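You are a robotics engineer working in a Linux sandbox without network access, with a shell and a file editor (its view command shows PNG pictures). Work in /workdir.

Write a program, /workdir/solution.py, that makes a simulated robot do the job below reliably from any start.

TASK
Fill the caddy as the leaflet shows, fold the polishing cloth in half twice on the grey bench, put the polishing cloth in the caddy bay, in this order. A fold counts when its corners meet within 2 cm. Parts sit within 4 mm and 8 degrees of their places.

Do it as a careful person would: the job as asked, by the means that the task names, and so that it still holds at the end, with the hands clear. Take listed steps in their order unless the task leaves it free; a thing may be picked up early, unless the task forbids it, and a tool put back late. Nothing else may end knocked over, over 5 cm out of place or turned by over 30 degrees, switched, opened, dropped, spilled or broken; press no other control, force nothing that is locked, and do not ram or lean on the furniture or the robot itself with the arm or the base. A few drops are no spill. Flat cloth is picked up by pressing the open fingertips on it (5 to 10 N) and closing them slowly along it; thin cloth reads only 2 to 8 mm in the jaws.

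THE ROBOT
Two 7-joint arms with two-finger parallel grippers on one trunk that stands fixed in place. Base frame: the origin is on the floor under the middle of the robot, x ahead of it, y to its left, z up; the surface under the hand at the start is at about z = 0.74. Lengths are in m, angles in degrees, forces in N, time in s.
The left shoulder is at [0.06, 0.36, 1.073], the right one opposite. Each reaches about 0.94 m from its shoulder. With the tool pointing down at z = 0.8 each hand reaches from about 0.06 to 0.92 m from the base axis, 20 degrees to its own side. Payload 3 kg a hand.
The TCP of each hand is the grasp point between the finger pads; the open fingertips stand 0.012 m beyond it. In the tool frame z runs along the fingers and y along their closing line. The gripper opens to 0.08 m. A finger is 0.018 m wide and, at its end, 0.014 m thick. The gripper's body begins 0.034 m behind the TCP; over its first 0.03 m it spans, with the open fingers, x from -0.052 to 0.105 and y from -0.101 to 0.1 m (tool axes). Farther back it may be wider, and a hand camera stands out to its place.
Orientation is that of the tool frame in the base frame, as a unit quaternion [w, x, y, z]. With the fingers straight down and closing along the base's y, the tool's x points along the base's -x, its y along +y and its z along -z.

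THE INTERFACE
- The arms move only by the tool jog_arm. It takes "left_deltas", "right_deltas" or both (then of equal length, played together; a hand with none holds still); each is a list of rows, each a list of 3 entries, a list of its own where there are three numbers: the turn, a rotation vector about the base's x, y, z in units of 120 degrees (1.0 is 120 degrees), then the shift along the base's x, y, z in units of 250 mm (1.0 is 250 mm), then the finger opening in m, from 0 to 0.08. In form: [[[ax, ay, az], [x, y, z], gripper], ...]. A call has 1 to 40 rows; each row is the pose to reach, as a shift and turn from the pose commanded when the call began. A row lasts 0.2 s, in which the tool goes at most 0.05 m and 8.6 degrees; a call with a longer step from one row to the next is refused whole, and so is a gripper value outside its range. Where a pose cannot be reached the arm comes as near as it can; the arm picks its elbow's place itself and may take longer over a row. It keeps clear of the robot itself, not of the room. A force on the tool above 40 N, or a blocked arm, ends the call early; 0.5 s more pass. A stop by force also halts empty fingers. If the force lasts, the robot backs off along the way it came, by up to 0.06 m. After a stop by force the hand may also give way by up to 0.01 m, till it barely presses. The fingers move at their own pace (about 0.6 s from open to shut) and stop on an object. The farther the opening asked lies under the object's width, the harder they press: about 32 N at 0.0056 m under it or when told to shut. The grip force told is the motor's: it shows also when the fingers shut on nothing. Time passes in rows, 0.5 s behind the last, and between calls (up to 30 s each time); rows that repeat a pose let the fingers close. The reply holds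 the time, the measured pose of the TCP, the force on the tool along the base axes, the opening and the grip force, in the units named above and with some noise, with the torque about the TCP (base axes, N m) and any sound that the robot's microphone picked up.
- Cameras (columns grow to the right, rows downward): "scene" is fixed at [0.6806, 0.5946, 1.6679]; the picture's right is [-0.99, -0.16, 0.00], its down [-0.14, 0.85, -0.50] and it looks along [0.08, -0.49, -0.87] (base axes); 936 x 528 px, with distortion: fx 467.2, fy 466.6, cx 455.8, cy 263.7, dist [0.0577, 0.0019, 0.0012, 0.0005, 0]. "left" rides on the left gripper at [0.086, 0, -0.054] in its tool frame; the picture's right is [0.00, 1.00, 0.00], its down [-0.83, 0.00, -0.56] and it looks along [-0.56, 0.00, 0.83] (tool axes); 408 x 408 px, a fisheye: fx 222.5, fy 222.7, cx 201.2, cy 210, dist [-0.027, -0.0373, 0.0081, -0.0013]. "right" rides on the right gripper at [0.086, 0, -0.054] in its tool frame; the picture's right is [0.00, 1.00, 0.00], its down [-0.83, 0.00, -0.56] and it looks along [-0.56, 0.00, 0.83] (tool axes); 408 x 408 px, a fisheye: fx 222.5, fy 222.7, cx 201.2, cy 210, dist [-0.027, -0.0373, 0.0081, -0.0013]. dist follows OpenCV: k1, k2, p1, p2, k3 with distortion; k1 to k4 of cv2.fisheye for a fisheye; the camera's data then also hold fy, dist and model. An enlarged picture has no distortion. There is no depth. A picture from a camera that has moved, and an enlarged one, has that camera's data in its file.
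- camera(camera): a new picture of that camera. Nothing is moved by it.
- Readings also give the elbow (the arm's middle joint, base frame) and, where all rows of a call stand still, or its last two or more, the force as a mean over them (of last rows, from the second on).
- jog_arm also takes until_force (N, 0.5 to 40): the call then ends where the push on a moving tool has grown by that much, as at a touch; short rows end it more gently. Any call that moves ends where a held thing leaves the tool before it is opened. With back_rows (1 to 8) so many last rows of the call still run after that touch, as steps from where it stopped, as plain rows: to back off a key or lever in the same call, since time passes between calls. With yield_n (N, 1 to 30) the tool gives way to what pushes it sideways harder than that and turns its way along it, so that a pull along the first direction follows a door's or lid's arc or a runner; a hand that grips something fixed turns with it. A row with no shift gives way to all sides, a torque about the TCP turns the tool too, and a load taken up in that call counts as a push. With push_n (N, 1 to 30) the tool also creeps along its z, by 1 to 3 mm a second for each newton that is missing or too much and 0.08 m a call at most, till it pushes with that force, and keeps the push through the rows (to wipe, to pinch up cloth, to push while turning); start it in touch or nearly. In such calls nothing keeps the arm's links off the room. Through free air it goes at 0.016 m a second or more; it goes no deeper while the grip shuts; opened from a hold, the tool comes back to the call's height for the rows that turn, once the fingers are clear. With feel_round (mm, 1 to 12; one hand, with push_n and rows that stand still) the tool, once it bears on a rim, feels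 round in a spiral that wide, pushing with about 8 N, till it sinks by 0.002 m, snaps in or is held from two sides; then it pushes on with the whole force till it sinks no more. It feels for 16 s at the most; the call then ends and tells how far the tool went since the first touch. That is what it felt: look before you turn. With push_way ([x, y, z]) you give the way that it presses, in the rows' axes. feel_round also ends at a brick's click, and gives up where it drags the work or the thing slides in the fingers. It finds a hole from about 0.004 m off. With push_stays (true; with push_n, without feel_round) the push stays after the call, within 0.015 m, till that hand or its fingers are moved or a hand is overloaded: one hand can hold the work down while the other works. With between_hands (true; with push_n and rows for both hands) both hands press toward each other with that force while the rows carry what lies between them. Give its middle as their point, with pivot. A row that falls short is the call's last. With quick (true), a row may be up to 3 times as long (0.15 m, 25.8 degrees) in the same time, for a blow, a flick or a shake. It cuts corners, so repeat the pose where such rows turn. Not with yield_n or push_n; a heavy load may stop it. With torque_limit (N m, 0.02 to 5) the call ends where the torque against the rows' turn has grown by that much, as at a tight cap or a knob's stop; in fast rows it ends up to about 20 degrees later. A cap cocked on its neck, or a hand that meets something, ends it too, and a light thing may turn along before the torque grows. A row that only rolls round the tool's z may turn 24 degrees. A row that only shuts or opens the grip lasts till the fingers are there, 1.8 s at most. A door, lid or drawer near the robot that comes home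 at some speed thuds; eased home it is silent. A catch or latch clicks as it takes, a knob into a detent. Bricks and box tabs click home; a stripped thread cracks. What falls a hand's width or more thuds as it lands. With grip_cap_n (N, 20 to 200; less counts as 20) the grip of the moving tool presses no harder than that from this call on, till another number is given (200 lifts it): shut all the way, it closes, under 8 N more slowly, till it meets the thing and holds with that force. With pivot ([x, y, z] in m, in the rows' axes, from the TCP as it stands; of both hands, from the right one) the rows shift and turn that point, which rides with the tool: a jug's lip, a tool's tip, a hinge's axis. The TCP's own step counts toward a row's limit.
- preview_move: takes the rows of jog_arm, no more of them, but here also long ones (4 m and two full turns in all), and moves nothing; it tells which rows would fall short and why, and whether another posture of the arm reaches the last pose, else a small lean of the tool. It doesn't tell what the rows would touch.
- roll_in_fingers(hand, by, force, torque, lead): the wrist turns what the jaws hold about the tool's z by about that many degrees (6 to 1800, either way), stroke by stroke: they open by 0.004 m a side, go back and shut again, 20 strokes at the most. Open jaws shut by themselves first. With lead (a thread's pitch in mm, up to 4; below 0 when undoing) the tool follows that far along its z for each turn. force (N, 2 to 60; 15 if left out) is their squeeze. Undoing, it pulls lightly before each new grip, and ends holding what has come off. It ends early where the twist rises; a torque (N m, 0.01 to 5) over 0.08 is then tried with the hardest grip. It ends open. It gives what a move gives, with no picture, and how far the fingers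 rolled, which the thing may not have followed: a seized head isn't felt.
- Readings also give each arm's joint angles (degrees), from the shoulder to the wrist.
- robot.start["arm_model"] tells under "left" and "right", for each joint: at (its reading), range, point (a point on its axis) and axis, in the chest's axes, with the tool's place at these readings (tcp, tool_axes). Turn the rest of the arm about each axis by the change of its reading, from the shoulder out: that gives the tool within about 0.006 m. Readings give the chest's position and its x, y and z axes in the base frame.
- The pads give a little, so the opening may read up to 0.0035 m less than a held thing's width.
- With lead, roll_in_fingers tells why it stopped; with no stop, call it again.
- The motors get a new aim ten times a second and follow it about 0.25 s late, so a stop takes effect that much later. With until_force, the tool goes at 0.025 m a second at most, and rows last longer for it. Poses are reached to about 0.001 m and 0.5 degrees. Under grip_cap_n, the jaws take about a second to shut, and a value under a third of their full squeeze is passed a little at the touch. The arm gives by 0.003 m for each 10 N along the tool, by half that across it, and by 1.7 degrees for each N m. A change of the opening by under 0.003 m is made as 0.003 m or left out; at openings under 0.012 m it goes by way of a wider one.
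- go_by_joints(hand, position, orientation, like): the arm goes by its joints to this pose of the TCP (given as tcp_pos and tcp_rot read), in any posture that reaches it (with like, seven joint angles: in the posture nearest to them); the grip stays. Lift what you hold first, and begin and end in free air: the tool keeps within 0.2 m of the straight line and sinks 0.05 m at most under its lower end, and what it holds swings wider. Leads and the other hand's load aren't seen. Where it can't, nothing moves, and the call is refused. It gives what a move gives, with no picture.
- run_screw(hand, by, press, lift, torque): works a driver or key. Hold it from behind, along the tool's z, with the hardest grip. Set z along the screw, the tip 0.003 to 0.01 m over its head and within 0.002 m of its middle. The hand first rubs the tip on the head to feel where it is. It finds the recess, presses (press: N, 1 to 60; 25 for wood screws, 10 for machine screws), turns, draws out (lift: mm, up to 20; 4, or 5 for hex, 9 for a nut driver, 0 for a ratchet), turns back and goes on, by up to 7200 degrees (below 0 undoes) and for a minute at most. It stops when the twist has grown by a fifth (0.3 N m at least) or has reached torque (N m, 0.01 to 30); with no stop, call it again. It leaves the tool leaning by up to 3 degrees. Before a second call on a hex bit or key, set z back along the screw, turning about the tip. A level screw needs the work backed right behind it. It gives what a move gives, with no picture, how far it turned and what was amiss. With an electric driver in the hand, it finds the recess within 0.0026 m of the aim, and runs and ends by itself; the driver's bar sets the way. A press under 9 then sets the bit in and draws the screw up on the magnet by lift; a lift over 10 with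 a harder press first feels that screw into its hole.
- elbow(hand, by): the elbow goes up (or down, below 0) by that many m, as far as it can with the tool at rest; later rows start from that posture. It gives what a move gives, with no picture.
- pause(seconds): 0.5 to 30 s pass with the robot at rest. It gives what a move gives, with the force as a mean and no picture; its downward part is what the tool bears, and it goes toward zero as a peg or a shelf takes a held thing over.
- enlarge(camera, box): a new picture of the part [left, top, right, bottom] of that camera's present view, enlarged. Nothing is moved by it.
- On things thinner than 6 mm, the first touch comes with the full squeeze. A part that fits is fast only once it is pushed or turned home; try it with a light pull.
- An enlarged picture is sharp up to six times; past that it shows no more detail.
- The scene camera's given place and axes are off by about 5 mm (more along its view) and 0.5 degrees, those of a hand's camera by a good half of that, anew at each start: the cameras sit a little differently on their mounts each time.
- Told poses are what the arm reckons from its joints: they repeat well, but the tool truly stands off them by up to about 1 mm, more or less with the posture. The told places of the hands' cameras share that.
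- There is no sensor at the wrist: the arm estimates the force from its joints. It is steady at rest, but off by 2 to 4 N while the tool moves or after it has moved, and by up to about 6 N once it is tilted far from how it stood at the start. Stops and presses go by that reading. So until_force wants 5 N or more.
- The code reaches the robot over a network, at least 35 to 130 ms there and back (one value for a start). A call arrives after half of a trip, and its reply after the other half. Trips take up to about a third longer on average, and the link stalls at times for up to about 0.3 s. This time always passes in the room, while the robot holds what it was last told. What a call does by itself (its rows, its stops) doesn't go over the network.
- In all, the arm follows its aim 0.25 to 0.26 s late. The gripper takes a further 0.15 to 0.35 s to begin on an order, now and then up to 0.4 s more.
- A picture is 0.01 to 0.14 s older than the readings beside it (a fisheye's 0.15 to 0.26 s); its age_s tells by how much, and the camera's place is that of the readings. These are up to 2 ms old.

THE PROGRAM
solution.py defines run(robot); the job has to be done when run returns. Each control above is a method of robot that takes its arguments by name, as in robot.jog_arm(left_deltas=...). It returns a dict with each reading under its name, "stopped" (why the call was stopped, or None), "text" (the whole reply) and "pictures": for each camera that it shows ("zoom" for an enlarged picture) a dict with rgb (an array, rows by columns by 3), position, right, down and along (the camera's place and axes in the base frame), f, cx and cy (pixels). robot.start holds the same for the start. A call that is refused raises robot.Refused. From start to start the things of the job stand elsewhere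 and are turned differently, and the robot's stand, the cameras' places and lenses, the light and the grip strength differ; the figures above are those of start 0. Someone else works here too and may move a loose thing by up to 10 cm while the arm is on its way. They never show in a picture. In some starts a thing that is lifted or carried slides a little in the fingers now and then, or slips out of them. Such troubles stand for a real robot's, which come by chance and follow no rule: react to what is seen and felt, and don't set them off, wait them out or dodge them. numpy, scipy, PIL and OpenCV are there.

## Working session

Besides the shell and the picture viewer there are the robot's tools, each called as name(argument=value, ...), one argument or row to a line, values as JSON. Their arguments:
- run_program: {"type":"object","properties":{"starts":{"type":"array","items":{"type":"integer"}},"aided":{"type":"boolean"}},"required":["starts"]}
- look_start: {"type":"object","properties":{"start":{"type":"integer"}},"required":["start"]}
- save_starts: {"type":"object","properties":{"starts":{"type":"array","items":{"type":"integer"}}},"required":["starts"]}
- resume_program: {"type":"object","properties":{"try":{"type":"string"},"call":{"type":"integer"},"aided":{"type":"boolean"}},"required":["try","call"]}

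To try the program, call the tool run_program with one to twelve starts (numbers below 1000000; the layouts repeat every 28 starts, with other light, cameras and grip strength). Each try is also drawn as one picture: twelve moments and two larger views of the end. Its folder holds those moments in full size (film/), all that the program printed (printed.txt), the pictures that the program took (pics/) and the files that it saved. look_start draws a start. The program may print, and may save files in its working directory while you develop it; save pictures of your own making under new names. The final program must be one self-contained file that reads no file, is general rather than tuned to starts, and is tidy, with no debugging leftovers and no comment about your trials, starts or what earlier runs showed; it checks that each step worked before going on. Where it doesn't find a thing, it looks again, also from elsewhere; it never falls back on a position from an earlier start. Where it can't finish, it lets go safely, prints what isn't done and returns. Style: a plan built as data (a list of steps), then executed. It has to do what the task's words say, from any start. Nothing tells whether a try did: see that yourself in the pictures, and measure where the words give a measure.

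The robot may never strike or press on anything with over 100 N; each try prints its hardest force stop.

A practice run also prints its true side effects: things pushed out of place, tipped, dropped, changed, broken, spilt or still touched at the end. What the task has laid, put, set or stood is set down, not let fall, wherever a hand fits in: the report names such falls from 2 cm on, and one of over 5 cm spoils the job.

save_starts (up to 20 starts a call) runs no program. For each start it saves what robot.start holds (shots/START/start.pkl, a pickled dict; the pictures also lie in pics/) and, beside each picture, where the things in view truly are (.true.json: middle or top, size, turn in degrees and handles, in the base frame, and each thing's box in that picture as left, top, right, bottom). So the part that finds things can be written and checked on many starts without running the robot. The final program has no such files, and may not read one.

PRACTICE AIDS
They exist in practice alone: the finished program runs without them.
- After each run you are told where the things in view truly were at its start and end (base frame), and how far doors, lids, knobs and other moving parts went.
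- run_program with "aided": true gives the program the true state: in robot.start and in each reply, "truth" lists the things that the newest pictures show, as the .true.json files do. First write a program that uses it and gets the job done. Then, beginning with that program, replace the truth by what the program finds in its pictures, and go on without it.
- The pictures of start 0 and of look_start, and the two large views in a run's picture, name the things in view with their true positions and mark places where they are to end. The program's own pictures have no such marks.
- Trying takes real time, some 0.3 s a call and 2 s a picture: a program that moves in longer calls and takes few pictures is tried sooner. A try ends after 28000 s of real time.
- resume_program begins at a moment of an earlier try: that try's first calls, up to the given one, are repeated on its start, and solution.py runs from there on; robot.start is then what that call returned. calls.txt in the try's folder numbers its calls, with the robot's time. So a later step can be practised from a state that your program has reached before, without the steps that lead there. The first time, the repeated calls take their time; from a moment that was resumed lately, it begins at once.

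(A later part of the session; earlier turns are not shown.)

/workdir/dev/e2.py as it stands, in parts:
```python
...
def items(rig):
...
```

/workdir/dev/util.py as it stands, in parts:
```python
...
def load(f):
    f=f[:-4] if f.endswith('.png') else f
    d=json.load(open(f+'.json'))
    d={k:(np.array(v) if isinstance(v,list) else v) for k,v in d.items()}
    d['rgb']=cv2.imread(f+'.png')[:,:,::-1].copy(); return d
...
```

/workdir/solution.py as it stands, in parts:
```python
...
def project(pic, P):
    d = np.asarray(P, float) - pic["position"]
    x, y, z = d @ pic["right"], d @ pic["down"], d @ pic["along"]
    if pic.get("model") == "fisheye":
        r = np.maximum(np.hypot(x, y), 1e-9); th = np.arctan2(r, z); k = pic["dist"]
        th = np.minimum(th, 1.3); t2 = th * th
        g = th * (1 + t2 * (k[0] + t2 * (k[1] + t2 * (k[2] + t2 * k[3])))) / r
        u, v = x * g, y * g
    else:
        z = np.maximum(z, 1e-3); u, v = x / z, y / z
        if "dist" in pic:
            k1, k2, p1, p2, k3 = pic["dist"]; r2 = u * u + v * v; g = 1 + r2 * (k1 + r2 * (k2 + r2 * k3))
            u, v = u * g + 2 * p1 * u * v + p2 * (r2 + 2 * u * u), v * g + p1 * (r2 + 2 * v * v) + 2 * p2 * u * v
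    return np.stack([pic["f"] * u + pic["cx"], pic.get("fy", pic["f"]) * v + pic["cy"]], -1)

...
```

View /workdir/out/a.png

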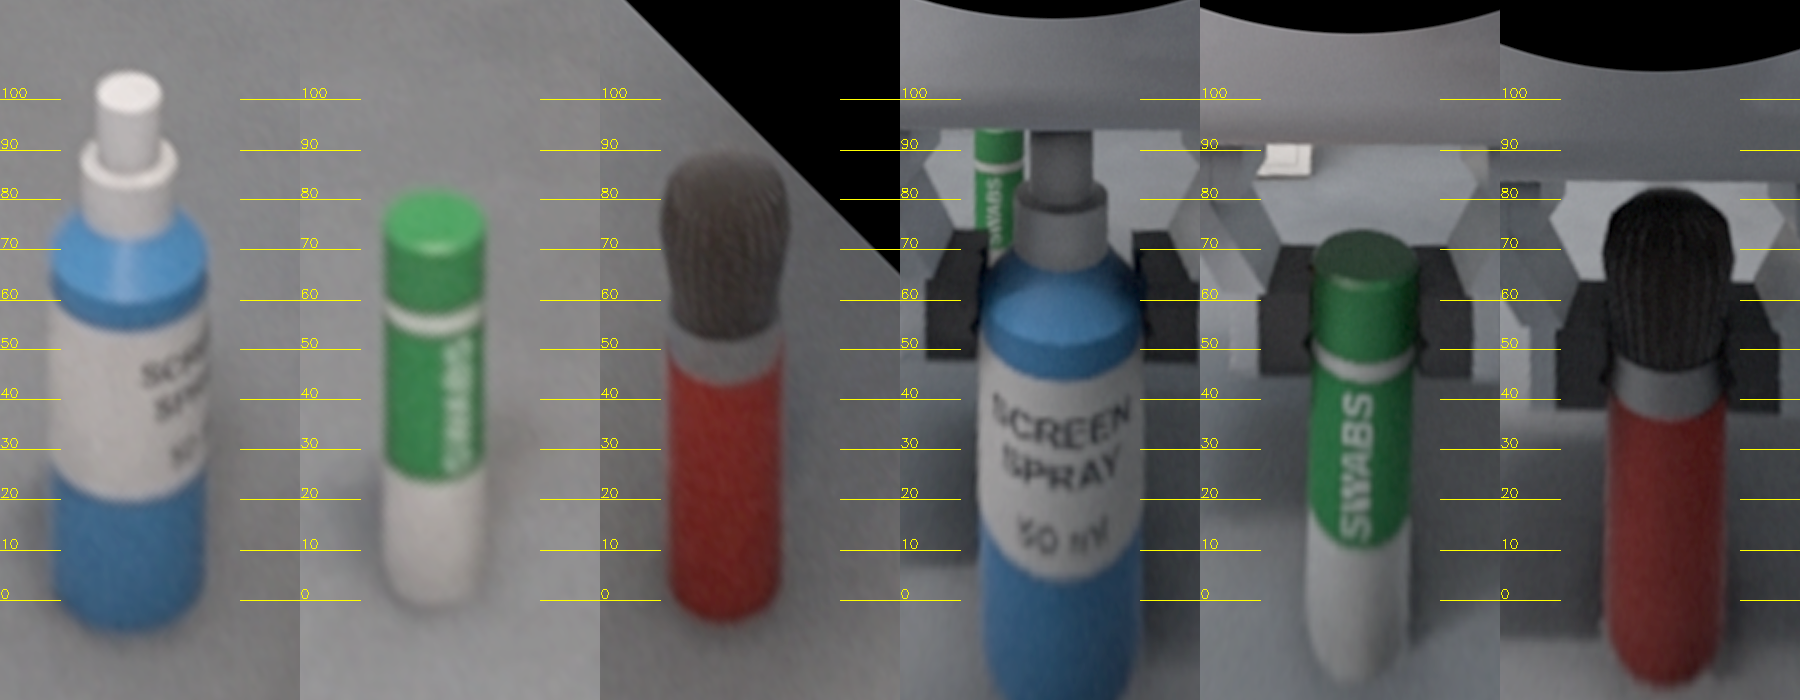

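View /workdir/out/b.png

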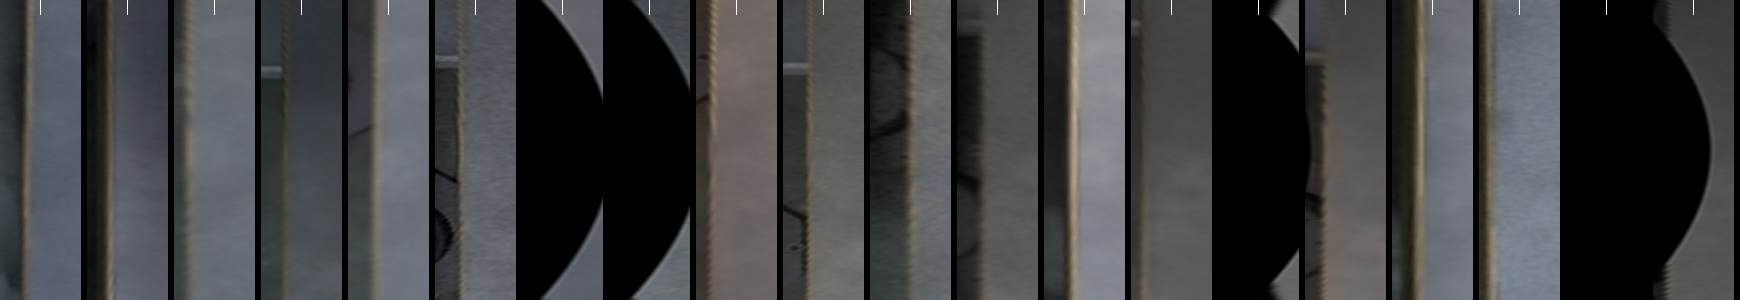

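```bash
mkdir -p /workdir/src; cd /workdir/src
cat > a_base.py <<'E'
"""Fill the care caddy, fold the polishing cloth in half twice and lay it in the caddy's bay.

Lengths are in metres and angles in degrees, in the robot's base frame.
"""
from dataclasses import dataclass, replace

import cv2
import numpy as np
from scipy import ndimage
from scipy.optimize import least_squares
from scipy.spatial.transform import Rotation

HANDS = ("left", "right")
SIDE = {"left": 1, "right": -1}
SHOULDER = {hand: np.array([0.06, 0.36 * SIDE[hand], 1.073]) for hand in HANDS}
FINGERS_DOWN = np.diag([-1.0, 1.0, -1.0])
CAMERA_IN_TOOL = np.array([0.086, 0.0, -0.054])
FULL_STRETCH = 0.70

BENCH = 0.74
CADDY_TOP = BENCH + 0.024
CADDY_FLOOR = BENCH + 0.004
CADDY_SIZE = np.array([0.2, 0.256])
SOCKET_ROW = 0.098
BAY_OFFSET = -0.028
BAY_SIDE = 0.192
CLOTH_SIDE = 0.29
CLOTH_HUE = (24, 13)


@dataclass(frozen=True)
class Part:
    """A round part and the socket that the leaflet shows it in."""
    name: str
    hue: tuple            # middle and half width of its colour
    bands: tuple          # from the foot up: top height, radius, whether it has that colour
    grip_height: float
    socket: float         # place along the row of sockets
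    socket_radius: float

    @property
    def radius(self):
        return self.bands[0][1]

    @property
    def height(self):
        return self.bands[-1][0]


SPRAY = Part("pocket spray", (208, 22), ((0.026, 0.016, True), (0.059, 0.016, False), (0.067, 0.016, True),
                                         (0.074, 0.012, True), (0.085, 0.0095, False), (0.098, 0.0065, False)),
             0.066, -0.066, 0.017)
SWABS = Part("swab tube", (130, 30), ((0.026, 0.0105, False), (0.072, 0.0105, True)), 0.066, 0.0037, 0.0115)
BRUSH = Part("dusting brush", (358, 11), ((0.047, 0.012, True), (0.062, 0.0115, False), (0.083, 0.013, False)),
             0.054, 0.0677, 0.0135)
PARTS = (SPRAY, SWABS, BRUSH)


class Setback(Exception):
    """An attempt went wrong; the step looks again and has another go."""


class Unfinished(Exception):
    """A step cannot be completed."""


# ---------------------------------------------------------------- geometry

def length(v):
    return np.linalg.norm(v, axis=-1)


def unit(v):
    return np.asarray(v, float) / max(length(v), 1e-9)


def heading(angle):
    return np.stack([np.cos(np.radians(angle)), np.sin(np.radians(angle))], -1)


def angle_of(v):
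    return np.degrees(np.arctan2(v[1], v[0]))


def wrap(angle):
    return (angle + 180) % 360 - 180


def at(xy, z):
    xy = np.asarray(xy, float)[..., :2]
    return np.concatenate([xy, np.full(xy.shape[:-1] + (1,), float(z))], -1)


def cast(eye, points, z):
    """Where the lines of sight from eye through the points meet the level z."""
    rays = points - eye
    return (eye + rays * (z - eye[2]) / rays[..., 2:])[..., :2]


def lean_matrix(lean):
    return Rotation.from_rotvec([lean[1], -lean[0], 0], degrees=True).as_matrix()


class Pose:
    """A hand: TCP, yaw (0: camera toward the robot), lean (the way the fingers point) and opening."""

    def __init__(self, p, yaw=0.0, lean=(0, 0), grip=0.08):
        self.p, self.yaw, self.lean, self.grip = np.array(p, float), float(yaw), np.array(lean, float), float(grip)

    @classmethod
    def from_reading(cls, p, quaternion, near_yaw, grip):
        axes = Rotation.from_quat(np.roll(quaternion, -1)).as_matrix()
        lean = unit(axes[:2, 2]) * np.degrees(np.arccos(np.clip(-axes[2, 2], -1, 1)))
        yaw = angle_of((lean_matrix(lean).T @ axes @ FINGERS_DOWN)[:, 0])
        return cls(p, near_yaw + wrap(yaw - near_yaw), lean, grip)

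    @classmethod
    def pitched(cls, p, yaw, pitch, grip=0.08):
        """Leaning about the closing line; a positive pitch raises the camera."""
        return cls(p, yaw, heading(yaw) * pitch, grip)

    @property
    def axes(self):
        return lean_matrix(self.lean) @ Rotation.from_euler("z", self.yaw, degrees=True).as_matrix() @ FINGERS_DOWN

    def but(self, **changes):
        return Pose(**{**vars(self), **changes})

    def shifted(self, shift):
        return self.but(p=self.p + shift)

    def up(self, rise):
        return self.shifted([0, 0, rise])

    def level(self, z):
        return self.but(p=at(self.p, z))

    def toward(self, goal, share):
        return Pose(self.p + (goal.p - self.p) * share, self.yaw + (goal.yaw - self.yaw) * share,
                    self.lean + (goal.lean - self.lean) * share, goal.grip)


def azimuth(hand, xy):
    return angle_of(np.asarray(xy)[:2] - SHOULDER[hand][:2])


def reaches(hand, pose):
    along = pose.axes[:, 2]
    span = SHOULDER[hand] - (pose.p - 0.207 * along)
    stretch = length(span - 0.088 * unit(span - along * (span @ along)))
    twist = SIDE[hand] * (pose.yaw - azimuth(hand, pose.p))
    return stretch <= FULL_STRETCH and -200 <= twist <= 110


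def least_pitch(hand, points, yaw, most=41):
    """The smallest pitch with which the hand reaches all points, or None."""
    for pitch in sorted(range(-20, most + 1), key=abs):
        if all(reaches(hand, Pose.pitched(p, yaw, pitch)) for p in points):
            return pitch
    return None


def within_reach(hand, pose):
    """The pose, leaning outward as far as the arm needs."""
    outward = heading(azimuth(hand, pose.p))
    leaning = [pose.but(lean=pose.lean + outward * extra) for extra in range(0, 61, 2)]
    return next((option for option in leaning if reaches(hand, option)), pose)


def viewpoint(hand, target, distance, yaw=0.0, pitch=0.0, grip=0.08):
    """A pose whose camera has the target a little above the middle of its picture, clear of the fingers."""
    for extra in range(0, 41, 4):
        pose = Pose.pitched([0, 0, 0], yaw, pitch + extra, grip)
        sight = pose.axes @ unit([-0.36, 0, 0.93])
        pose = pose.but(p=np.asarray(target) - sight * distance - pose.axes @ CAMERA_IN_TOOL)
        if reaches(hand, pose):
            break
    return pose


E
cat > b_see.py <<'E'
# ---------------------------------------------------------------- pictures

class Picture:
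    """A hand camera's picture, corrected by the measured error of the camera's mount."""

    def __init__(self, data, tool, mount):
        self.data, self.tool = data, tool
        self.eye = data["position"] + tool @ mount[:3]
        turn = Rotation.from_rotvec(tool @ mount[3:]).as_matrix()
        self.axes = np.array([data["right"], data["down"], data["along"]]) @ turn.T

    def pixels(self, points):
        local = (points - self.eye) @ self.axes.T
        across = np.maximum(length(local[..., :2]), 1e-9)
        off_axis = np.minimum(np.arctan2(across, local[..., 2]), 1.3)
        if self.data.get("model") == "fisheye":
            radius = off_axis * np.polyval([*self.data["dist"][::-1], 1], off_axis ** 2)
        else:
            radius = np.tan(off_axis)
        focal = [self.data["f"], self.data.get("fy", self.data["f"])]
        return local[..., :2] * (radius / across)[..., None] * focal + [self.data["cx"], self.data["cy"]]

    def shows(self, points):
        """Whether the points lie in the picture, on the side that the fingers leave free."""
        uv = self.pixels(points)
        inside = (uv > 1).all(-1) & (uv < np.array(self.data["rgb"].shape[1::-1]) - 2).all(-1)
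        ray = (points - self.eye) @ self.tool
        ray = ray / length(ray)[..., None]
        return inside & (ray @ [-0.56, 0, 0.83] > 0.56) & (-ray[..., 0] < 1.05 * ray[..., 2])


class Map:
    """A picture redrawn on a level plane, with rows along x and columns along y."""

    def __init__(self, picture, middle, half, z, cell):
        self.eye, self.z, self.cell = picture.eye, z, cell
        self.low = np.asarray(middle, float)[:2] - half
        counts = np.round(2 * np.ones(2) * half / cell).astype(int) + 1
        self.xy = self.low + cell * np.moveaxis(np.indices(counts), 0, -1)
        points = at(self.xy, z)
        uv = picture.pixels(points).astype(np.float32)
        self.rgb = cv2.remap(picture.data["rgb"].astype(np.float32), uv[..., 0], uv[..., 1], cv2.INTER_LINEAR)
        self.seen = picture.shows(points)
        self.light = np.log(self.rgb.mean(-1) + 6)

    def index(self, xy):
        return (xy - self.low) / self.cell

    def sample(self, layer, xy):
        return ndimage.map_coordinates(layer, np.moveaxis(self.index(xy), -1, 0), order=1, mode="nearest")

    def filled(self, outline):
        """A mask of the convex shape with this outline."""
        mask = np.zeros(self.seen.shape, np.uint8)
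        hull = cv2.convexHull(np.round(16 * self.index(outline)[:, ::-1]).astype(np.int32))
        return cv2.fillConvexPoly(mask, hull, 1, shift=4).astype(bool)

    def coloured(self, hue, saturation=0.38):
        """A mask of the cells with this hue, once the colour cast of the grey bench is taken out."""
        lit = self.rgb[(self.rgb.min(-1) > 25) & (self.rgb.min(-1) > 0.65 * self.rgb.max(-1))]
        grey = np.median(lit, 0) if len(lit) > 50 else np.ones(3)
        hsv = cv2.cvtColor((self.rgb * grey.mean() / grey / 255).astype(np.float32), cv2.COLOR_RGB2HSV)
        return (abs(wrap(hsv[..., 0] - hue[0])) < hue[1]) & (hsv[..., 1] > saturation) & (hsv[..., 2] > 0.1)


def blobs(mask):
    """The mask's connected parts, largest first."""
    labels, count = ndimage.label(mask)
    sizes = np.bincount(labels.ravel())[1:]
    return [labels == label + 1 for label in np.argsort(-sizes)[:min(count, 4)]]


def peak(values):
    """The place of the largest value, between the samples."""
    top = int(np.clip(np.argmax(values), 1, len(values) - 2))
    before, here, after = values[top - 1:top + 2]
    return top + np.clip(0.5 * (before - after) / min(before - 2 * here + after, -1e-9), -0.5, 0.5)


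# ---------------------------------------------------------------- the bench's edge

def woodenness(view):
    return np.log(view.rgb[..., :2].mean(-1) + 6) - np.log(view.rgb[..., 2] + 6)


def find_front(picture):
    """The x of the bench's front edge, where a wooden rim runs between the floor and the grey top."""
    view = Map(picture, (0.45, picture.eye[1]), (0.3, 0.08), BENCH, 0.001)
    wood = np.median(woodenness(view), 1)
    rim = ndimage.gaussian_filter1d(wood, 1.5)
    rim = rim - np.maximum(np.roll(rim, 8), np.roll(rim, -8))
    rim[~ndimage.binary_erosion(view.seen.all(1), iterations=10)] = 0
    return view.low[0] + view.cell * (peak(rim) + 2) if rim.max() > 0.06 else None


def trace_front(picture, front):
    """Points on the border between the wooden rim and the grey top."""
    view = Map(picture, (front, picture.eye[1]), (0.014, 0.3), BENCH, 0.0004)
    fall = -ndimage.gaussian_filter1d(woodenness(view), 2, axis=0, order=1)
    points = []
    for first in range(0, fall.shape[1] - 40, 40):
        strip = np.s_[:, first:first + 40]
        if view.seen[strip].all():
            points.append([view.low[0] + view.cell * peak(fall[strip].mean(1)), view.xy[strip][..., 1].mean(), BENCH])
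    return np.array(points).reshape(-1, 3)


def fit_mounts(traces, front):
    """The mount errors with which all traces (hand, picture, points) fall on one straight edge, and that edge's x."""
    usual = np.tile([0.003] * 3 + [0.005] * 3, len(HANDS))

    def misfit(guess):
        mounts = dict(zip(HANDS, guess[1:].reshape(-1, 6)))
        errors = [guess[1:] / usual]
        for hand, picture, points in traces:
            eye = picture.eye + picture.tool @ mounts[hand][:3]
            rays = Rotation.from_rotvec(picture.tool @ mounts[hand][3:]).apply(points - picture.eye)
            errors.append((cast(eye, eye + rays, BENCH)[:, 0] - guess[0]) / 0.001)
        return np.concatenate(errors)

    best = least_squares(misfit, np.r_[front, 0 * usual], loss="soft_l1", x_scale=0.003).x
    return dict(zip(HANDS, best[1:].reshape(-1, 6))), best[0]


# ---------------------------------------------------------------- the caddy

@dataclass(frozen=True)
class Caddy:
    centre: np.ndarray
    yaw: float

    def point(self, along, across):
        return self.centre + heading(self.yaw) * along + heading(self.yaw + 90) * across

    def socket(self, part):
        return self.point(part.socket, SOCKET_ROW)

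    @property
    def bay(self):
        return self.point(0, BAY_OFFSET)

    def border(self, grow=0.0):
        """Points all round the outer rim, or that far outside it."""
        half = CADDY_SIZE / 2 + grow
        run = np.linspace(-0.9, 0.9, 16)[:, None] * CADDY_SIZE / 2
        return np.array([self.point(*(np.where(np.arange(2) == axis, sign * half, spot)))
                         for axis in (0, 1) for sign in (-1, 1) for spot in run])


def rim_contrast(view, layer, centres, radius, angles=np.arange(0, 360, 10), width=0.001):
    """For each centre, by how much the layer rises outward across the circle, angle by angle."""
    outward = heading(angles)
    rim = np.asarray(centres)[..., None, :]
    return view.sample(layer, rim + outward * (radius + width)) - view.sample(layer, rim + outward * (radius - width))


def grid_around(centre, span, step):
    offsets = np.arange(-span, span + step / 2, step)
    return centre + np.stack(np.meshgrid(offsets, offsets), -1).reshape(-1, 2)


def best_place(score, guess, span, step):
    """The best place within span of the guess, and its score: first on a coarse grid, then on a fine one."""
    for reach, pitch in ((span, step), (step, step / 5)):
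        places = grid_around(guess, reach, pitch)
        scores = score(places)
        guess = places[np.argmax(scores)]
    return guess, scores.max()


def find_caddy(picture, front):
    """The caddy: a dark rectangle of its size on the bench, with a row of sockets along one end."""
    view = Map(picture, (front + 0.3, 0.28), (0.3, 0.5), CADDY_TOP - 0.008, 0.004)
    weight = view.seen.astype(np.float32)
    radius = 44
    cells = (np.moveaxis(np.indices((2 * radius + 1,) * 2), 0, -1) - radius) * view.cell
    best = (0.3, None, None)
    for yaw in range(0, 180, 3):
        outside = (abs(cells @ np.array([heading(yaw), heading(yaw + 90)]).T) - CADDY_SIZE / 2).max(-1)
        means = []
        for band in ((outside > 0.002) & (outside < 0.016), (outside > -0.016) & (outside < -0.002)):
            kernel = (band / band.sum()).astype(np.float32)
            share = cv2.filter2D(weight, -1, kernel, borderType=cv2.BORDER_CONSTANT)
            total = cv2.filter2D(view.light * weight, -1, kernel, borderType=cv2.BORDER_CONSTANT)
            means.append(np.where(share > 0.7, total / np.maximum(share, 0.1), np.nan))
        score = np.nan_to_num(means[0] - means[1])
        if score.max() > best[0]:
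            best = (score.max(), view.xy.reshape(-1, 2)[np.argmax(score)], yaw)
    if best[1] is None:
        return None
    view = Map(picture, best[1], 0.19, CADDY_TOP, 0.001)
    options = []
    for yaw in best[2] + np.add.outer([0, 180], np.arange(-3, 3.1, 0.75)).ravel():
        def sockets(centres):
            return sum(rim_contrast(view, view.light, centres + Caddy(0, yaw).socket(part), part.socket_radius,
                                    width=0.002).clip(-0.25, 0.25).mean(-1) for part in PARTS) / len(PARTS)
        centre, score = best_place(sockets, best[1], 0.012, 0.002)
        options.append((score, Caddy(centre, wrap(yaw))))
    score, caddy = max(options, key=lambda option: option[0])
    return caddy if score > 0.05 else None


def find_socket(picture, part, guess):
    """The middle of the part's socket near the guess, or None."""
    view = Map(picture, guess, 0.035, CADDY_TOP, 0.00025)
    light = ndimage.gaussian_filter(view.light, 1.5)
    centre, score = best_place(lambda centres: rim_contrast(view, light, centres, part.socket_radius, width=0.0006)
                               .clip(-0.2, 0.2).mean(-1), guess, 0.008, 0.0005)
    return centre if score > 0.07 else None


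# ---------------------------------------------------------------- the parts

@dataclass(frozen=True)
class Sighting:
    foot: np.ndarray
    axis: np.ndarray

    @property
    def upright(self):
        return self.axis[2] > 0.9


def coloured_shape(view, part, sighting):
    """A mask of where the part would show its colour."""
    first = unit(np.cross(sighting.axis, [0.3, 0.5, 0.8]))
    circle = heading(np.arange(0, 360, 20)) @ np.array([first, np.cross(sighting.axis, first)])
    bands = zip([0] + [band[0] for band in part.bands], part.bands)
    eye_height = (view.eye - sighting.foot) @ sighting.axis
    mask = np.zeros(view.seen.shape, bool)
    for bottom, (top, radius, coloured) in sorted(bands, key=lambda b: -abs((b[0] + b[1][0]) / 2 - eye_height)):
        rings = [sighting.foot + sighting.axis * height + circle * radius for height in (bottom, top)]
        mask[view.filled(cast(view.eye, np.vstack(rings), view.z))] = coloured
    return mask


def match_part(view, mask, part, sighting):
    """Slides the sighting onto the mask; gives how well they overlap, and the new sighting."""
    for _ in range(3):
        shape = coloured_shape(view, part, sighting)
        if not shape.any():
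            return 0, sighting
        sighting = replace(sighting, foot=sighting.foot + at(view.xy[mask].mean(0) - view.xy[shape].mean(0), 0))
    shape = coloured_shape(view, part, sighting)
    return (shape & mask).sum() / (shape | mask).sum(), sighting


def find_part(picture, part, front, floor=BENCH):
    """The part, standing or lying, by the shape of its coloured bands; None if the picture doesn't show it."""
    z = floor + 0.03
    wide = Map(picture, (front + 0.22, 0.05), (0.3, 0.68), z, 0.002)
    for blob in blobs(ndimage.binary_dilation(wide.coloured(part.hue), iterations=12)):
        middle = wide.xy[blob].mean(0)
        view = Map(picture, middle, 0.1, z, 0.001)
        mask = ndimage.binary_opening(view.coloured(part.hue))
        if mask.sum() < 150:
            continue
        standing = match_part(view, mask, part, Sighting(at(middle, floor), np.array([0, 0, 1.0])))
        lying = [match_part(view, mask, part, Sighting(at(middle - heading(way) * 0.04, floor + part.radius),
                                                       at(heading(way), 0))) for way in range(0, 360, 8)]
        overlap, sighting = max([(standing[0] + 0.04, standing[1])] + lying, key=lambda match: match[0])
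        if overlap > 0.6 and front < sighting.foot[0] < front + 0.5:
            return sighting
    return None


def find_foot(picture, part, guess):
    """The middle of a held part's foot near the guess, from the half of its rim that faces the camera."""
    view = Map(picture, guess, 0.035, guess[2], 0.00025)
    light = ndimage.gaussian_filter(np.log(view.rgb.max(-1) + 6), 1.5)
    facing = angle_of(picture.eye - guess) + np.arange(-75, 76, 5)
    centre, score = best_place(lambda centres: -rim_contrast(view, light, centres, part.radius, facing, 0.0006)
                               .clip(-0.5, 0.5).mean(-1), guess[:2], 0.012, 0.0005)
    return at(centre, guess[2]) if score > 0.12 else None


E
cat > d_rig.py <<'E'
# ---------------------------------------------------------------- the arms

class Rig:
    """The two arms and their cameras, driven by poses in the base frame."""

    def __init__(self, robot):
        self.robot, self.reading = robot, robot.start
        self.mount = {hand: np.zeros(6) for hand in HANDS}
        self.aim = {hand: Pose([0, 0, 0]) for hand in HANDS}
        self.aim = {hand: self.measured(hand) for hand in HANDS}

    def measured(self, hand):
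        return Pose.from_reading(self.reading[hand + "_tcp_pos"], self.reading[hand + "_tcp_rot"],
                                 self.aim[hand].yaw, self.aim[hand].grip)

    def width(self, hand):
        return self.reading[hand + "_grip_width"]

    def play(self, rows, **options):
        """Runs one pose a row for each hand given; gives the reason if it was stopped early."""
        done, total = 0, len(next(iter(rows.values())))
        while done < total:
            end = done + 1
            while end < min(total, done + 40) and all(abs(rows[h][end].yaw - self.aim[h].yaw) < 150 for h in rows):
                end += 1
            deltas = {hand + "_deltas": [self.delta(hand, pose) for pose in rows[hand][done:end]] for hand in rows}
            self.reading = self.robot.jog_arm(**deltas, **options)
            for hand in rows:
                self.aim[hand] = rows[hand][end - 1]
                there = self.measured(hand)
                askew = abs(there.yaw - self.aim[hand].yaw) + length(there.lean - self.aim[hand].lean)
                if self.reading["stopped"] or length(there.p - self.aim[hand].p) > 0.003 or askew > 2:
                    self.aim[hand] = there
            if self.reading["stopped"]:
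                return self.reading["stopped"]
            done = end
        return None

    def delta(self, hand, pose):
        turn = Rotation.from_matrix(pose.axes @ self.aim[hand].axes.T).as_rotvec(degrees=True)
        return [(turn / 120).tolist(), ((pose.p - self.aim[hand].p) / 0.25).tolist(), pose.grip]

    def travel(self, paths, step=0.04, turn=8.0, rest=0, **options):
        """Takes each hand through its list of poses, the hands in step; gives the reason if stopped early."""
        paths = {hand: path if isinstance(path, list) else [path] for hand, path in paths.items()}
        rows, now = {hand: [] for hand in paths}, {hand: self.aim[hand] for hand in paths}
        for leg in range(max(map(len, paths.values()))):
            goal = {hand: path[min(leg, len(path) - 1)] for hand, path in paths.items()}
            count = 1 + int(max(max(length(goal[h].p - now[h].p) / step,
                                    (abs(goal[h].yaw - now[h].yaw) + length(goal[h].lean - now[h].lean)) / turn)
                                for h in paths))
            for hand in paths:
                rows[hand] += [now[hand].toward(goal[hand], (i + 1) / count) for i in range(count)]
            now = goal
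        return self.play({hand: rows[hand] + [now[hand]] * rest for hand in paths}, **options)

    def move(self, paths, **options):
        """Like travel, where a stop means that something went wrong."""
        stopped = self.travel(paths, **options)
        if stopped:
            raise Setback(stopped)

    def feel(self, hand, goal, force=6):
        """Goes slowly toward the goal; true if the hand or its load touched something on the way."""
        stopped = self.travel({hand: goal}, step=0.005, until_force=force)
        if stopped and "as much as was asked" not in stopped:
            raise Setback(stopped)
        return bool(stopped)

    def grip(self, hand, opening, **options):
        self.travel({hand: self.aim[hand].but(grip=opening)}, **options)

    def look(self, hand, around=None):
        """A picture from the hand; enlarged so as to hold the given points, if any."""
        if around is None:
            self.reading = self.robot.camera(camera=hand)
            return Picture(self.reading["pictures"][hand], self.measured(hand).axes, self.mount[hand])
        pose, lens = self.measured(hand), self.robot.start["pictures"][hand]
        axes = np.array([[0, 1, 0], [-0.827, 0, -0.562], [-0.562, 0, 0.827]]) @ pose.axes.T
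        place = dict(zip(("right", "down", "along"), axes), position=pose.p + pose.axes @ CAMERA_IN_TOOL)
        uv = Picture({**lens, **place}, pose.axes, self.mount[hand]).pixels(np.asarray(around))
        size = np.array(lens["rgb"].shape[1::-1])
        half = np.clip(np.ptp(uv, axis=0).max() / 2 + 6, 35, 155)
        middle = np.clip((uv.min(0) + uv.max(0)) / 2, half, size - half)
        self.reading = self.robot.enlarge(camera=hand, box=[int(edge) for edge in (*(middle - half), *(middle + half))])
        return Picture(self.reading["pictures"]["zoom"], pose.axes, self.mount[hand])


E
cat > /workdir/dev/t1.py <<'E'

def run(robot):
    import pickle, time
    rig = Rig(robot); T={t["name"]:t for t in robot.start["truth"]}; out=[]
    rig.move({h: Pose([0.42, 0.22*SIDE[h], 1.0], 0, (-15,0)) for h in HANDS}, rest=2)
    pics={h:rig.look(h) for h in HANDS}
    fr=[find_front(p) for p in pics.values()]; print("front",fr,T["grey bench"]["top"][0]-0.4)
    front=fr[0] or fr[1]
    traces=[]
    for ahead,height,yaw,pitch in ((0.0,0.33,0,-15),(0.0,0.14,0,-10),(-0.05,0.14,0,10),(-0.06,0.14,90,-10),(0.09,0.14,90,-10),(0.03,0.33,90,-10),(0.09,0.15,170,0)):
        P={}
        for h in HANDS:
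            p=Pose.pitched([0,0,0],-SIDE[h]*yaw,pitch)
            P[h]=p.but(p=np.array([front+ahead,0.3*SIDE[h],BENCH+height])-p.axes@CAMERA_IN_TOOL)
        print(rig.travel(P,rest=2),[(rig.measured(h).p-P[h].p).round(4) for h in HANDS],rig.reading["t"])
        for h in HANDS:
            pic=rig.look(h); traces.append((h,pic,trace_front(pic,front)))
    mounts,edge=fit_mounts(traces,front); print({h:(m*1000).round(1) for h,m in mounts.items()},edge)
    out+=[(h,p.data,p.tool) for h,p,_ in traces]
    rig.mount=mounts
    rig.move({"left":viewpoint("left",[front+0.26,0.33,BENCH],0.42),"right":viewpoint("right",[front+0.2,-0.25,BENCH],0.36,0,10)},rest=2)
    for h in HANDS:
        pic=rig.look(h); out.append((h,pic.data,pic.tool)); t0=time.time()
        if h=="left": print(find_caddy(pic,front),T["care caddy"]["centre"],T["care caddy"]["yaw"])
        else:
            for part in PARTS: print(find_part(pic,part,front),T.get(part.name,{}).get("centre"))
        print(time.time()-t0)
    pickle.dump((out,T),open("views.pkl","wb"))
E
cat > /workdir/dev/mk.sh <<'E'
#!/bin/bash
cd /workdir; cat src/[a-z]_*.py "$@" > solution.py; python3 -c "import ast;ast.parse(open('/workdir/solution.py').read())"
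E
cd /workdir; dev/mk.sh dev/t1.py
python3 - <<'E'
import sys,pickle,json,time; sys.path.insert(0,'/workdir')
from solution import *
for s in range(0,28):
    d=pickle.load(open(f'shots/{s}/start.pkl','rb')); T={}
    for c in ['scene','left','right']:
        for t in json.load(open(f'shots/{s}/pics/000_{c}.true.json'))['things']: T[t['name']]=t
    F=T['grey bench']['top'][0]-0.4
    P={h:Picture(d['pictures'][h],Pose.from_reading(d[h+'_tcp_pos'],d[h+'_tcp_rot'],0,0).axes,np.zeros(6)) for h in HANDS}
    fr=[find_front(p) for p in P.values()]
    t0=time.time(); c=find_caddy(P['left'],F); t1=time.time()
    its=[find_part(P['right'],p,F) for p in PARTS]
    print(s,[None if f is None else round((f-F)*1000) for f in fr], None if c is None else (((c.centre-T['care caddy']['centre'][:2])*1000).round().tolist(),round(wrap(c.yaw-T['care caddy']['yaw']))),
      [None if i is None else ((i.foot[:2]-T[p.name]['centre'][:2])*1000).round().tolist()+[bool(i.upright)] for i,p in zip(its,PARTS)], round(t1-t0,1), round(time.time()-t1,1))
E
```

```text
0 [-6, -10] ([1.0, -2.0], 1) [[-0.0, 1.0, True], None, [-0.0, 1.0, True]] 1.1 1.0
1 [-13, -7] ([-5.0, -0.0], 0) [[3.0, -1.0, True], [99.0, 21.0, False], [-0.0, -2.0, True]] 0.9 0.9
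2 [-5, -6] ([-43.0, 12.0], 180) [[-3.0, -1.0, True], [-28.0, -8.0, False], None] 1.1 0.8
3 [None, None] ([-1.0, 0.0], -1) [[-2.0, -2.0, True], [1.0, -1.0, True], None] 1.2 0.8
4 [-12, -6] ([-2.0, 2.0], -1) [[3.0, -0.0, True], [88.0, 26.0, False], None] 1.2 0.8
5 [-8, -10] ([-6.0, -8.0], 1) [[-2.0, -1.0, True], [92.0, -8.0, False], None] 1.2 0.9
6 [-10, -12] None [[-5.0, 1.0, True], [67.0, 37.0, False], None] 1.1 0.7
7 [0, -7] ([5.0, 1.0], 0) [None, [-31.0, -2.0, False], None] 1.2 0.5
8 [-6, -9] ([5.0, 3.0], 0) [[3.0, -3.0, True], None, None] 0.8 0.5
9 [-5, -13] ([-2.0, -6.0], 1) [[-2.0, -3.0, True], [85.0, -8.0, False], [-4.0, -2.0, True]] 1.2 0.6
10 [-7, -11] ([-2.0, 2.0], 0) [[-1.0, 0.0, True], [98.0, -3.0, False], [-1.0, -0.0, True]] 0.8 0.7
11 [-8, -4] ([-1.0, 2.0], 0) [None, None, None] 1.1 0.6
12 [None, None] ([-2.0, -6.0], 0) [None, [-27.0, -9.0, False], None] 0.7 0.5
13 [-6, -12] ([-93.0, 10.0], 179) [[-6.0, 1.0, True], [75.0, 8.0, False], None] 0.7 0.5
14 [None, None] ([2.0, -2.0], 1) [[-2.0, 3.0, True], [-2.0, 3.0, True], [-1.0, 6.0, True]] 0.8 0.9
15 [-8, -17] None [[-7.0, -1.0, True], [17.0, -0.0, False], [-5.0, -0.0, True]] 1.0 1.0
16 [-7, -10] ([-1.0, -5.0], -1) [[2.0, 1.0, True], None, [1.0, 1.0, True]] 1.2 0.9
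17 [-7, -5] ([-3.0, -3.0], 0) [[1.0, -1.0, True], None, None] 1.1 0.8
18 [-4, -9] ([7.0, -1.0], 0) [[-2.0, 3.0, True], [84.0, 8.0, False], [-2.0, 5.0, True]] 1.1 1.0
19 [None, None] ([-6.0, 2.0], 0) [[3.0, 3.0, True], [-17.0, -4.0, False], None] 1.1 0.7
20 [-7, -7] ([-3.0, -8.0], 1) [[2.0, 2.0, True], [94.0, 24.0, False], [-0.0, 2.0, True]] 1.0 0.8
21 [None, -10] ([-4.0, -2.0], -1) [[0.0, -5.0, True], [2.0, -6.0, True], None] 0.8 0.5
22 [None, None] ([-1.0, 0.0], 1) [[-1.0, -3.0, True], [1.0, -2.0, True], None] 0.7 0.7
23 [-11, -11] None [[-4.0, 1.0, True], [-28.0, -0.0, False], [-5.0, 2.0, True]] 1.0 0.9
24 [-4, -7] ([-1.0, -3.0], 0) [[4.0, -2.0, True], None, None] 1.1 0.6
25 [-12, -8] ([-4.0, 0.0], 1) [[0.0, -2.0, True], [105.0, -10.0, False], [0.0, -2.0, True]] 0.7 0.6
26 [-8, -6] ([-1.0, 0.0], 0) [[4.0, 0.0, True], [-21.0, -2.0, False], None] 0.7 0.5
27 [-11, -8] ([-4.0, -1.0], 0) [[2.0, -5.0, True], [-22.0, -4.0, False], None] 0.8 0.6
```

```bash
cd /workdir; cat > dev/v1.py <<'E'
import sys,pickle,json,time; sys.path.insert(0,'/workdir')
from solution import *
ims=[]
for s in (0,1,2,4,5,6,7,8,9,10,11,12,15,17,21,24):
    d=pickle.load(open(f'shots/{s}/start.pkl','rb')); T={}
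    for c in ['scene','left','right']:
        for t in json.load(open(f'shots/{s}/pics/000_{c}.true.json'))['things']: T[t['name']]=t
    h='right'; P=Picture(d['pictures'][h],Pose.from_reading(d[h+'_tcp_pos'],d[h+'_tcp_rot'],0,0).axes,np.zeros(6))
    row=[]
    for p in PARTS:
        c=np.array(T[p.name]['centre']); v=Map(P,c,0.09,0.77,0.001); m=ndimage.binary_opening(v.coloured(p.hue))
        o,si=match_part(v,m,p,Sighting(at(c,0.74),np.array([0,0,1.]))) if m.any() else (0,Sighting(at(c,0.74),np.array([0,0,1.])))
        sh=coloured_shape(v,p,si); im=(255*(v.rgb/255)**0.7).astype(np.uint8)
        im[m^ndimage.binary_erosion(m)]=(255,255,0); im[sh^ndimage.binary_erosion(sh)]=(255,0,255)
        cv2.putText(im,f"{s} {o:.2f}",(2,12),0,0.45,(255,255,255)); row.append(im)
    ims.append(np.hstack(row))
cv2.imwrite('out/a.png',np.vstack([np.hstack(ims[i:i+3]) for i in range(0,15,3)])[:,:,::-1])
E
python3 dev/v1.py
```

```text
(no output)
```

View /workdir/out/a.png

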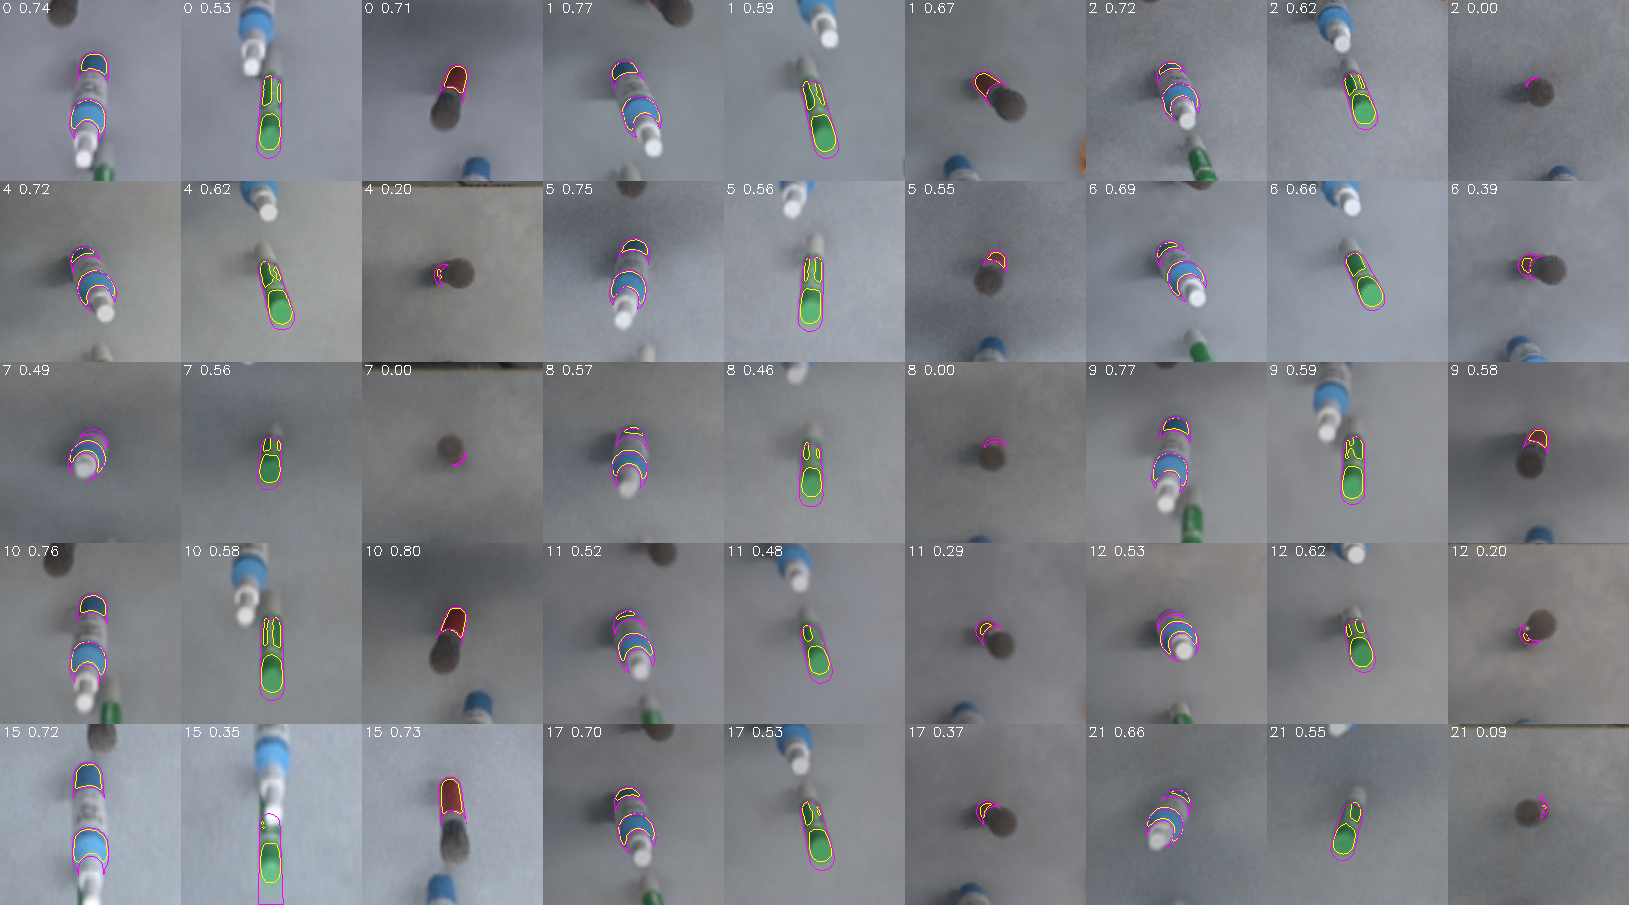

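run_program(
  starts=[0,7,15,22],
  aided=true,
)

```text
start 0: the program crashed; ended at 2 s after 2 calls; force stops 0; side effects: none; picture: runs/042_start0/film.png
truly, at the start (base frame, m): care caddy middle [0.741, 0.37, 0.752], turned -88.0 degrees; pocket spray middle [0.738, -0.225, 0.789], turned -90.0 degrees; swab tube middle [0.83, -0.212, 0.776], turned -110.0 degrees; dusting brush middle [0.634, -0.246, 0.781], turned -89.0 degrees; polishing cloth middle [0.741, 0.036, 0.755], its own corners [[0.773, 0.102, 0.746], [0.71, 0.059, 0.741], [0.699, -0.083, 0.741], [0.845, 0.063, 0.741]], 25% lying open; grey bench top [0.938, 0.125, 0.74], turned -90.0 degrees; caddy bay top [0.713, 0.369, 0.744], turned -88.0 degrees
truly, at the end (base frame, m): care caddy middle [0.741, 0.37, 0.752], turned -88.0 degrees; pocket spray middle [0.738, -0.225, 0.789], turned -90.0 degrees; swab tube middle [0.83, -0.212, 0.776], turned -110.0 degrees; dusting brush middle [0.634, -0.246, 0.781], turned -89.0 degrees; polishing cloth middle [0.741, 0.036, 0.755], its own corners [[0.773, 0.102, 0.746], [0.71, 0.059, 0.741], [0.699, -0.083, 0.741], [0.845, 0.063, 0.741]], 25% lying open; grey bench top [0.938, 0.125, 0.74], turned -90.0 degrees; caddy bay top [0.713, 0.369, 0.744], turned -88.0 degrees
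Traceback (most recent call last):
  File "solution.py", line 550, in run
    pics={h:rig.look(h) for h in HANDS}
            ~~~~~~~~^^^
  File "solution.py", line 533, in look
    return Picture(self.reading["pictures"][hand], self.measured(hand).axes, self.mount[hand])
                                                   ~~~~~~~~~~~~~^^^^^^
  File "solution.py", line 469, in measured
    return Pose.from_reading(self.reading[hand + "_tcp_pos"], self.reading[hand + "_tcp_rot"],
                             ~~~~~~~~~~~~^^^^^^^^^^^^^^^^^^^
KeyError: 'left_tcp_pos'

start 7: the program crashed; ended at 2 s after 2 calls; force stops 0; side effects: none; picture: runs/042_start7/film.png
truly, at the start (base frame, m): care caddy middle [0.541, 0.385, 0.752], turned -89.0 degrees; pocket spray middle [0.538, -0.225, 0.789], turned -90.0 degrees; swab tube middle [0.652, -0.209, 0.776], turned -105.0 degrees; dusting brush middle [0.422, -0.214, 0.781], turned -101.0 degrees; polishing cloth middle [0.541, 0.036, 0.755], its own corners [[0.573, 0.102, 0.746], [0.51, 0.059, 0.741], [0.499, -0.083, 0.741], [0.645, 0.063, 0.741]], 25% lying open; grey bench top [0.738, 0.125, 0.74], turned -90.0 degrees; caddy bay top [0.513, 0.384, 0.744], turned -89.0 degrees
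truly, at the end (base frame, m): care caddy middle [0.541, 0.385, 0.752], turned -89.0 degrees; pocket spray middle [0.538, -0.225, 0.789], turned -90.0 degrees; swab tube middle [0.652, -0.209, 0.776], turned -105.0 degrees; dusting brush middle [0.422, -0.214, 0.781], turned -101.0 degrees; polishing cloth middle [0.541, 0.036, 0.755], its own corners [[0.573, 0.102, 0.746], [0.51, 0.059, 0.741], [0.499, -0.083, 0.741], [0.645, 0.063, 0.741]], 25% lying open; grey bench top [0.738, 0.125, 0.74], turned -90.0 degrees; caddy bay top [0.513, 0.384, 0.744], turned -89.0 degrees
Traceback (most recent call last):
  File "solution.py", line 550, in run
    pics={h:rig.look(h) for h in HANDS}
            ~~~~~~~~^^^
  File "solution.py", line 533, in look
    return Picture(self.reading["pictures"][hand], self.measured(hand).axes, self.mount[hand])
                                                   ~~~~~~~~~~~~~^^^^^^
  File "solution.py", line 469, in measured
    return Pose.from_reading(self.reading[hand + "_tcp_pos"], self.reading[hand + "_tcp_rot"],
                             ~~~~~~~~~~~~^^^^^^^^^^^^^^^^^^^
KeyError: 'left_tcp_pos'

start 15: the program crashed; ended at 2 s after 2 calls; force stops 0; side effects: none; picture: runs/042_start15/film.png
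truly, at the start (base frame, m): care caddy middle [0.854, 0.251, 0.752], turned -9.0 degrees; pocket spray middle [0.738, -0.225, 0.789], turned -90.0 degrees; swab tube middle [0.83, -0.226, 0.776], turned -90.0 degrees; dusting brush middle [0.627, -0.216, 0.781], turned -68.0 degrees; polishing cloth middle [0.739, 0.039, 0.754], its own corners [[0.771, 0.109, 0.741], [0.704, 0.051, 0.741], [0.688, -0.074, 0.741], [0.853, 0.071, 0.741]], 28% lying open; grey bench top [0.938, 0.125, 0.74], turned -90.0 degrees; caddy bay top [0.85, 0.223, 0.744], turned -9.0 degrees
truly, at the end (base frame, m): care caddy middle [0.854, 0.251, 0.752], turned -9.0 degrees; pocket spray middle [0.738, -0.225, 0.789], turned -90.0 degrees; swab tube middle [0.83, -0.226, 0.776], turned -90.0 degrees; dusting brush middle [0.627, -0.216, 0.781], turned -68.0 degrees; polishing cloth middle [0.739, 0.039, 0.754], its own corners [[0.771, 0.109, 0.741], [0.704, 0.051, 0.741], [0.688, -0.074, 0.741], [0.853, 0.071, 0.741]], 28% lying open; grey bench top [0.938, 0.125, 0.74], turned -90.0 degrees; caddy bay top [0.85, 0.223, 0.744], turned -9.0 degrees
Traceback (most recent call last):
  File "solution.py", line 550, in run
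    pics={h:rig.look(h) for h in HANDS}
            ~~~~~~~~^^^
  File "solution.py", line 533, in look
    return Picture(self.reading["pictures"][hand], self.measured(hand).axes, self.mount[hand])
                                                   ~~~~~~~~~~~~~^^^^^^
  File "solution.py", line 469, in measured
    return Pose.from_reading(self.reading[hand + "_tcp_pos"], self.reading[hand + "_tcp_rot"],
                             ~~~~~~~~~~~~^^^^^^^^^^^^^^^^^^^
KeyError: 'left_tcp_pos'

start 22: the program crashed; ended at 2 s after 2 calls; force stops 0; side effects: none; picture: runs/042_start22/film.png
truly, at the start (base frame, m): care caddy middle [0.601, 0.253, 0.752], turned 5.0 degrees; pocket spray middle [0.488, -0.275, 0.789], turned -90.0 degrees; swab tube middle [0.578, -0.275, 0.776], turned -90.0 degrees; dusting brush middle [0.4, -0.246, 0.781], turned -101.0 degrees; polishing cloth middle [0.491, -0.014, 0.755], its own corners [[0.523, 0.052, 0.746], [0.46, 0.009, 0.741], [0.449, -0.133, 0.741], [0.595, 0.013, 0.741]], 25% lying open; grey bench top [0.688, 0.075, 0.74], turned -90.0 degrees; caddy bay top [0.603, 0.225, 0.744], turned 5.0 degrees; care caddy leaflet middle [0.893, 0.155, 0.873], turned -81.0 degrees
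truly, at the end (base frame, m): care caddy middle [0.601, 0.253, 0.752], turned 5.0 degrees; pocket spray middle [0.488, -0.275, 0.789], turned -90.0 degrees; swab tube middle [0.578, -0.275, 0.776], turned -90.0 degrees; dusting brush middle [0.4, -0.246, 0.781], turned -101.0 degrees; polishing cloth middle [0.491, -0.014, 0.755], its own corners [[0.523, 0.052, 0.746], [0.46, 0.009, 0.741], [0.449, -0.133, 0.741], [0.595, 0.013, 0.741]], 25% lying open; grey bench top [0.688, 0.075, 0.74], turned -90.0 degrees; caddy bay top [0.603, 0.225, 0.744], turned 5.0 degrees
Traceback (most recent call last):
  File "solution.py", line 550, in run
    pics={h:rig.look(h) for h in HANDS}
            ~~~~~~~~^^^
  File "solution.py", line 533, in look
    return Picture(self.reading["pictures"][hand], self.measured(hand).axes, self.mount[hand])
                                                   ~~~~~~~~~~~~~^^^^^^
  File "solution.py", line 469, in measured
    return Pose.from_reading(self.reading[hand + "_tcp_pos"], self.reading[hand + "_tcp_rot"],
                             ~~~~~~~~~~~~^^^^^^^^^^^^^^^^^^^
KeyError: 'left_tcp_pos'
```

```bash
cd /workdir; python3 - <<'E'
import re
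p='src/d_rig.py'; s=open(p).read()
s=s.replace('''        if around is None:
            self.reading = self.robot.camera(camera=hand)
            return Picture(self.reading["pictures"][hand], self.measured(hand).axes, self.mount[hand])
        pose, lens = self.measured(hand), self.robot.start["pictures"][hand]
''','''        pose, lens = self.measured(hand), self.robot.start["pictures"][hand]
        if around is None:
            return Picture(self.robot.camera(camera=hand)["pictures"][hand], pose.axes, self.mount[hand])
''')
s=s.replace('''        self.reading = self.robot.enlarge(camera=hand, box=[int(edge) for edge in (*(middle - half), *(middle + half))])
        return Picture(self.reading["pictures"]["zoom"], pose.axes, self.mount[hand])
''','''        box = [int(edge) for edge in (*(middle - half), *(middle + half))]
        return Picture(self.robot.enlarge(camera=hand, box=box)["pictures"]["zoom"], pose.axes, self.mount[hand])
''')
open(p,'w').write(s)
p='src/b_see.py'; s=open(p).read()
s=s.replace("saturation=0.38","saturation=0.28").replace("mask = ndimage.binary_opening(view.coloured(part.hue))","mask = ndimage.binary_closing(ndimage.binary_opening(view.coloured(part.hue)), iterations=3)")
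open(p,'w').write(s)
p='dev/t1.py'; s=open(p).read()
s=s.replace('''viewpoint("right",[front+0.2,-0.25,BENCH],0.36,0,10)''','''viewpoint("right",[front+0.2,-0.25,BENCH],0.34,-45,16)''')
s=s.replace('''    pickle.dump''','''    c=find_caddy(Picture(out[-2][1],out[-2][2],mounts["left"]),front)
    if c is not None:
        S=np.array([at(c.socket(p),CADDY_TOP) for p in PARTS])
        for yaw in (0,-40):
            rig.move({"left":viewpoint("left",S.mean(0),0.2,yaw)},rest=2)
            pic=rig.look("left",np.vstack([S+[0.03,0.03,0],S-[0.03,0.03,0]])); out.append(("left",pic.data,pic.tool))
            tc=Caddy(np.array(T["care caddy"]["centre"][:2]),T["care caddy"]["yaw"])
            for p in PARTS:
                f=find_socket(pic,p,c.socket(p)); print(p.name,None if f is None else (1000*(f-tc.centre)@np.array([heading(tc.yaw),heading(tc.yaw+90)]).T).round(1))
    pickle.dump''')
open(p,'w').write(s)
E
dev/mk.sh dev/t1.py
```

```text
(no output)
```

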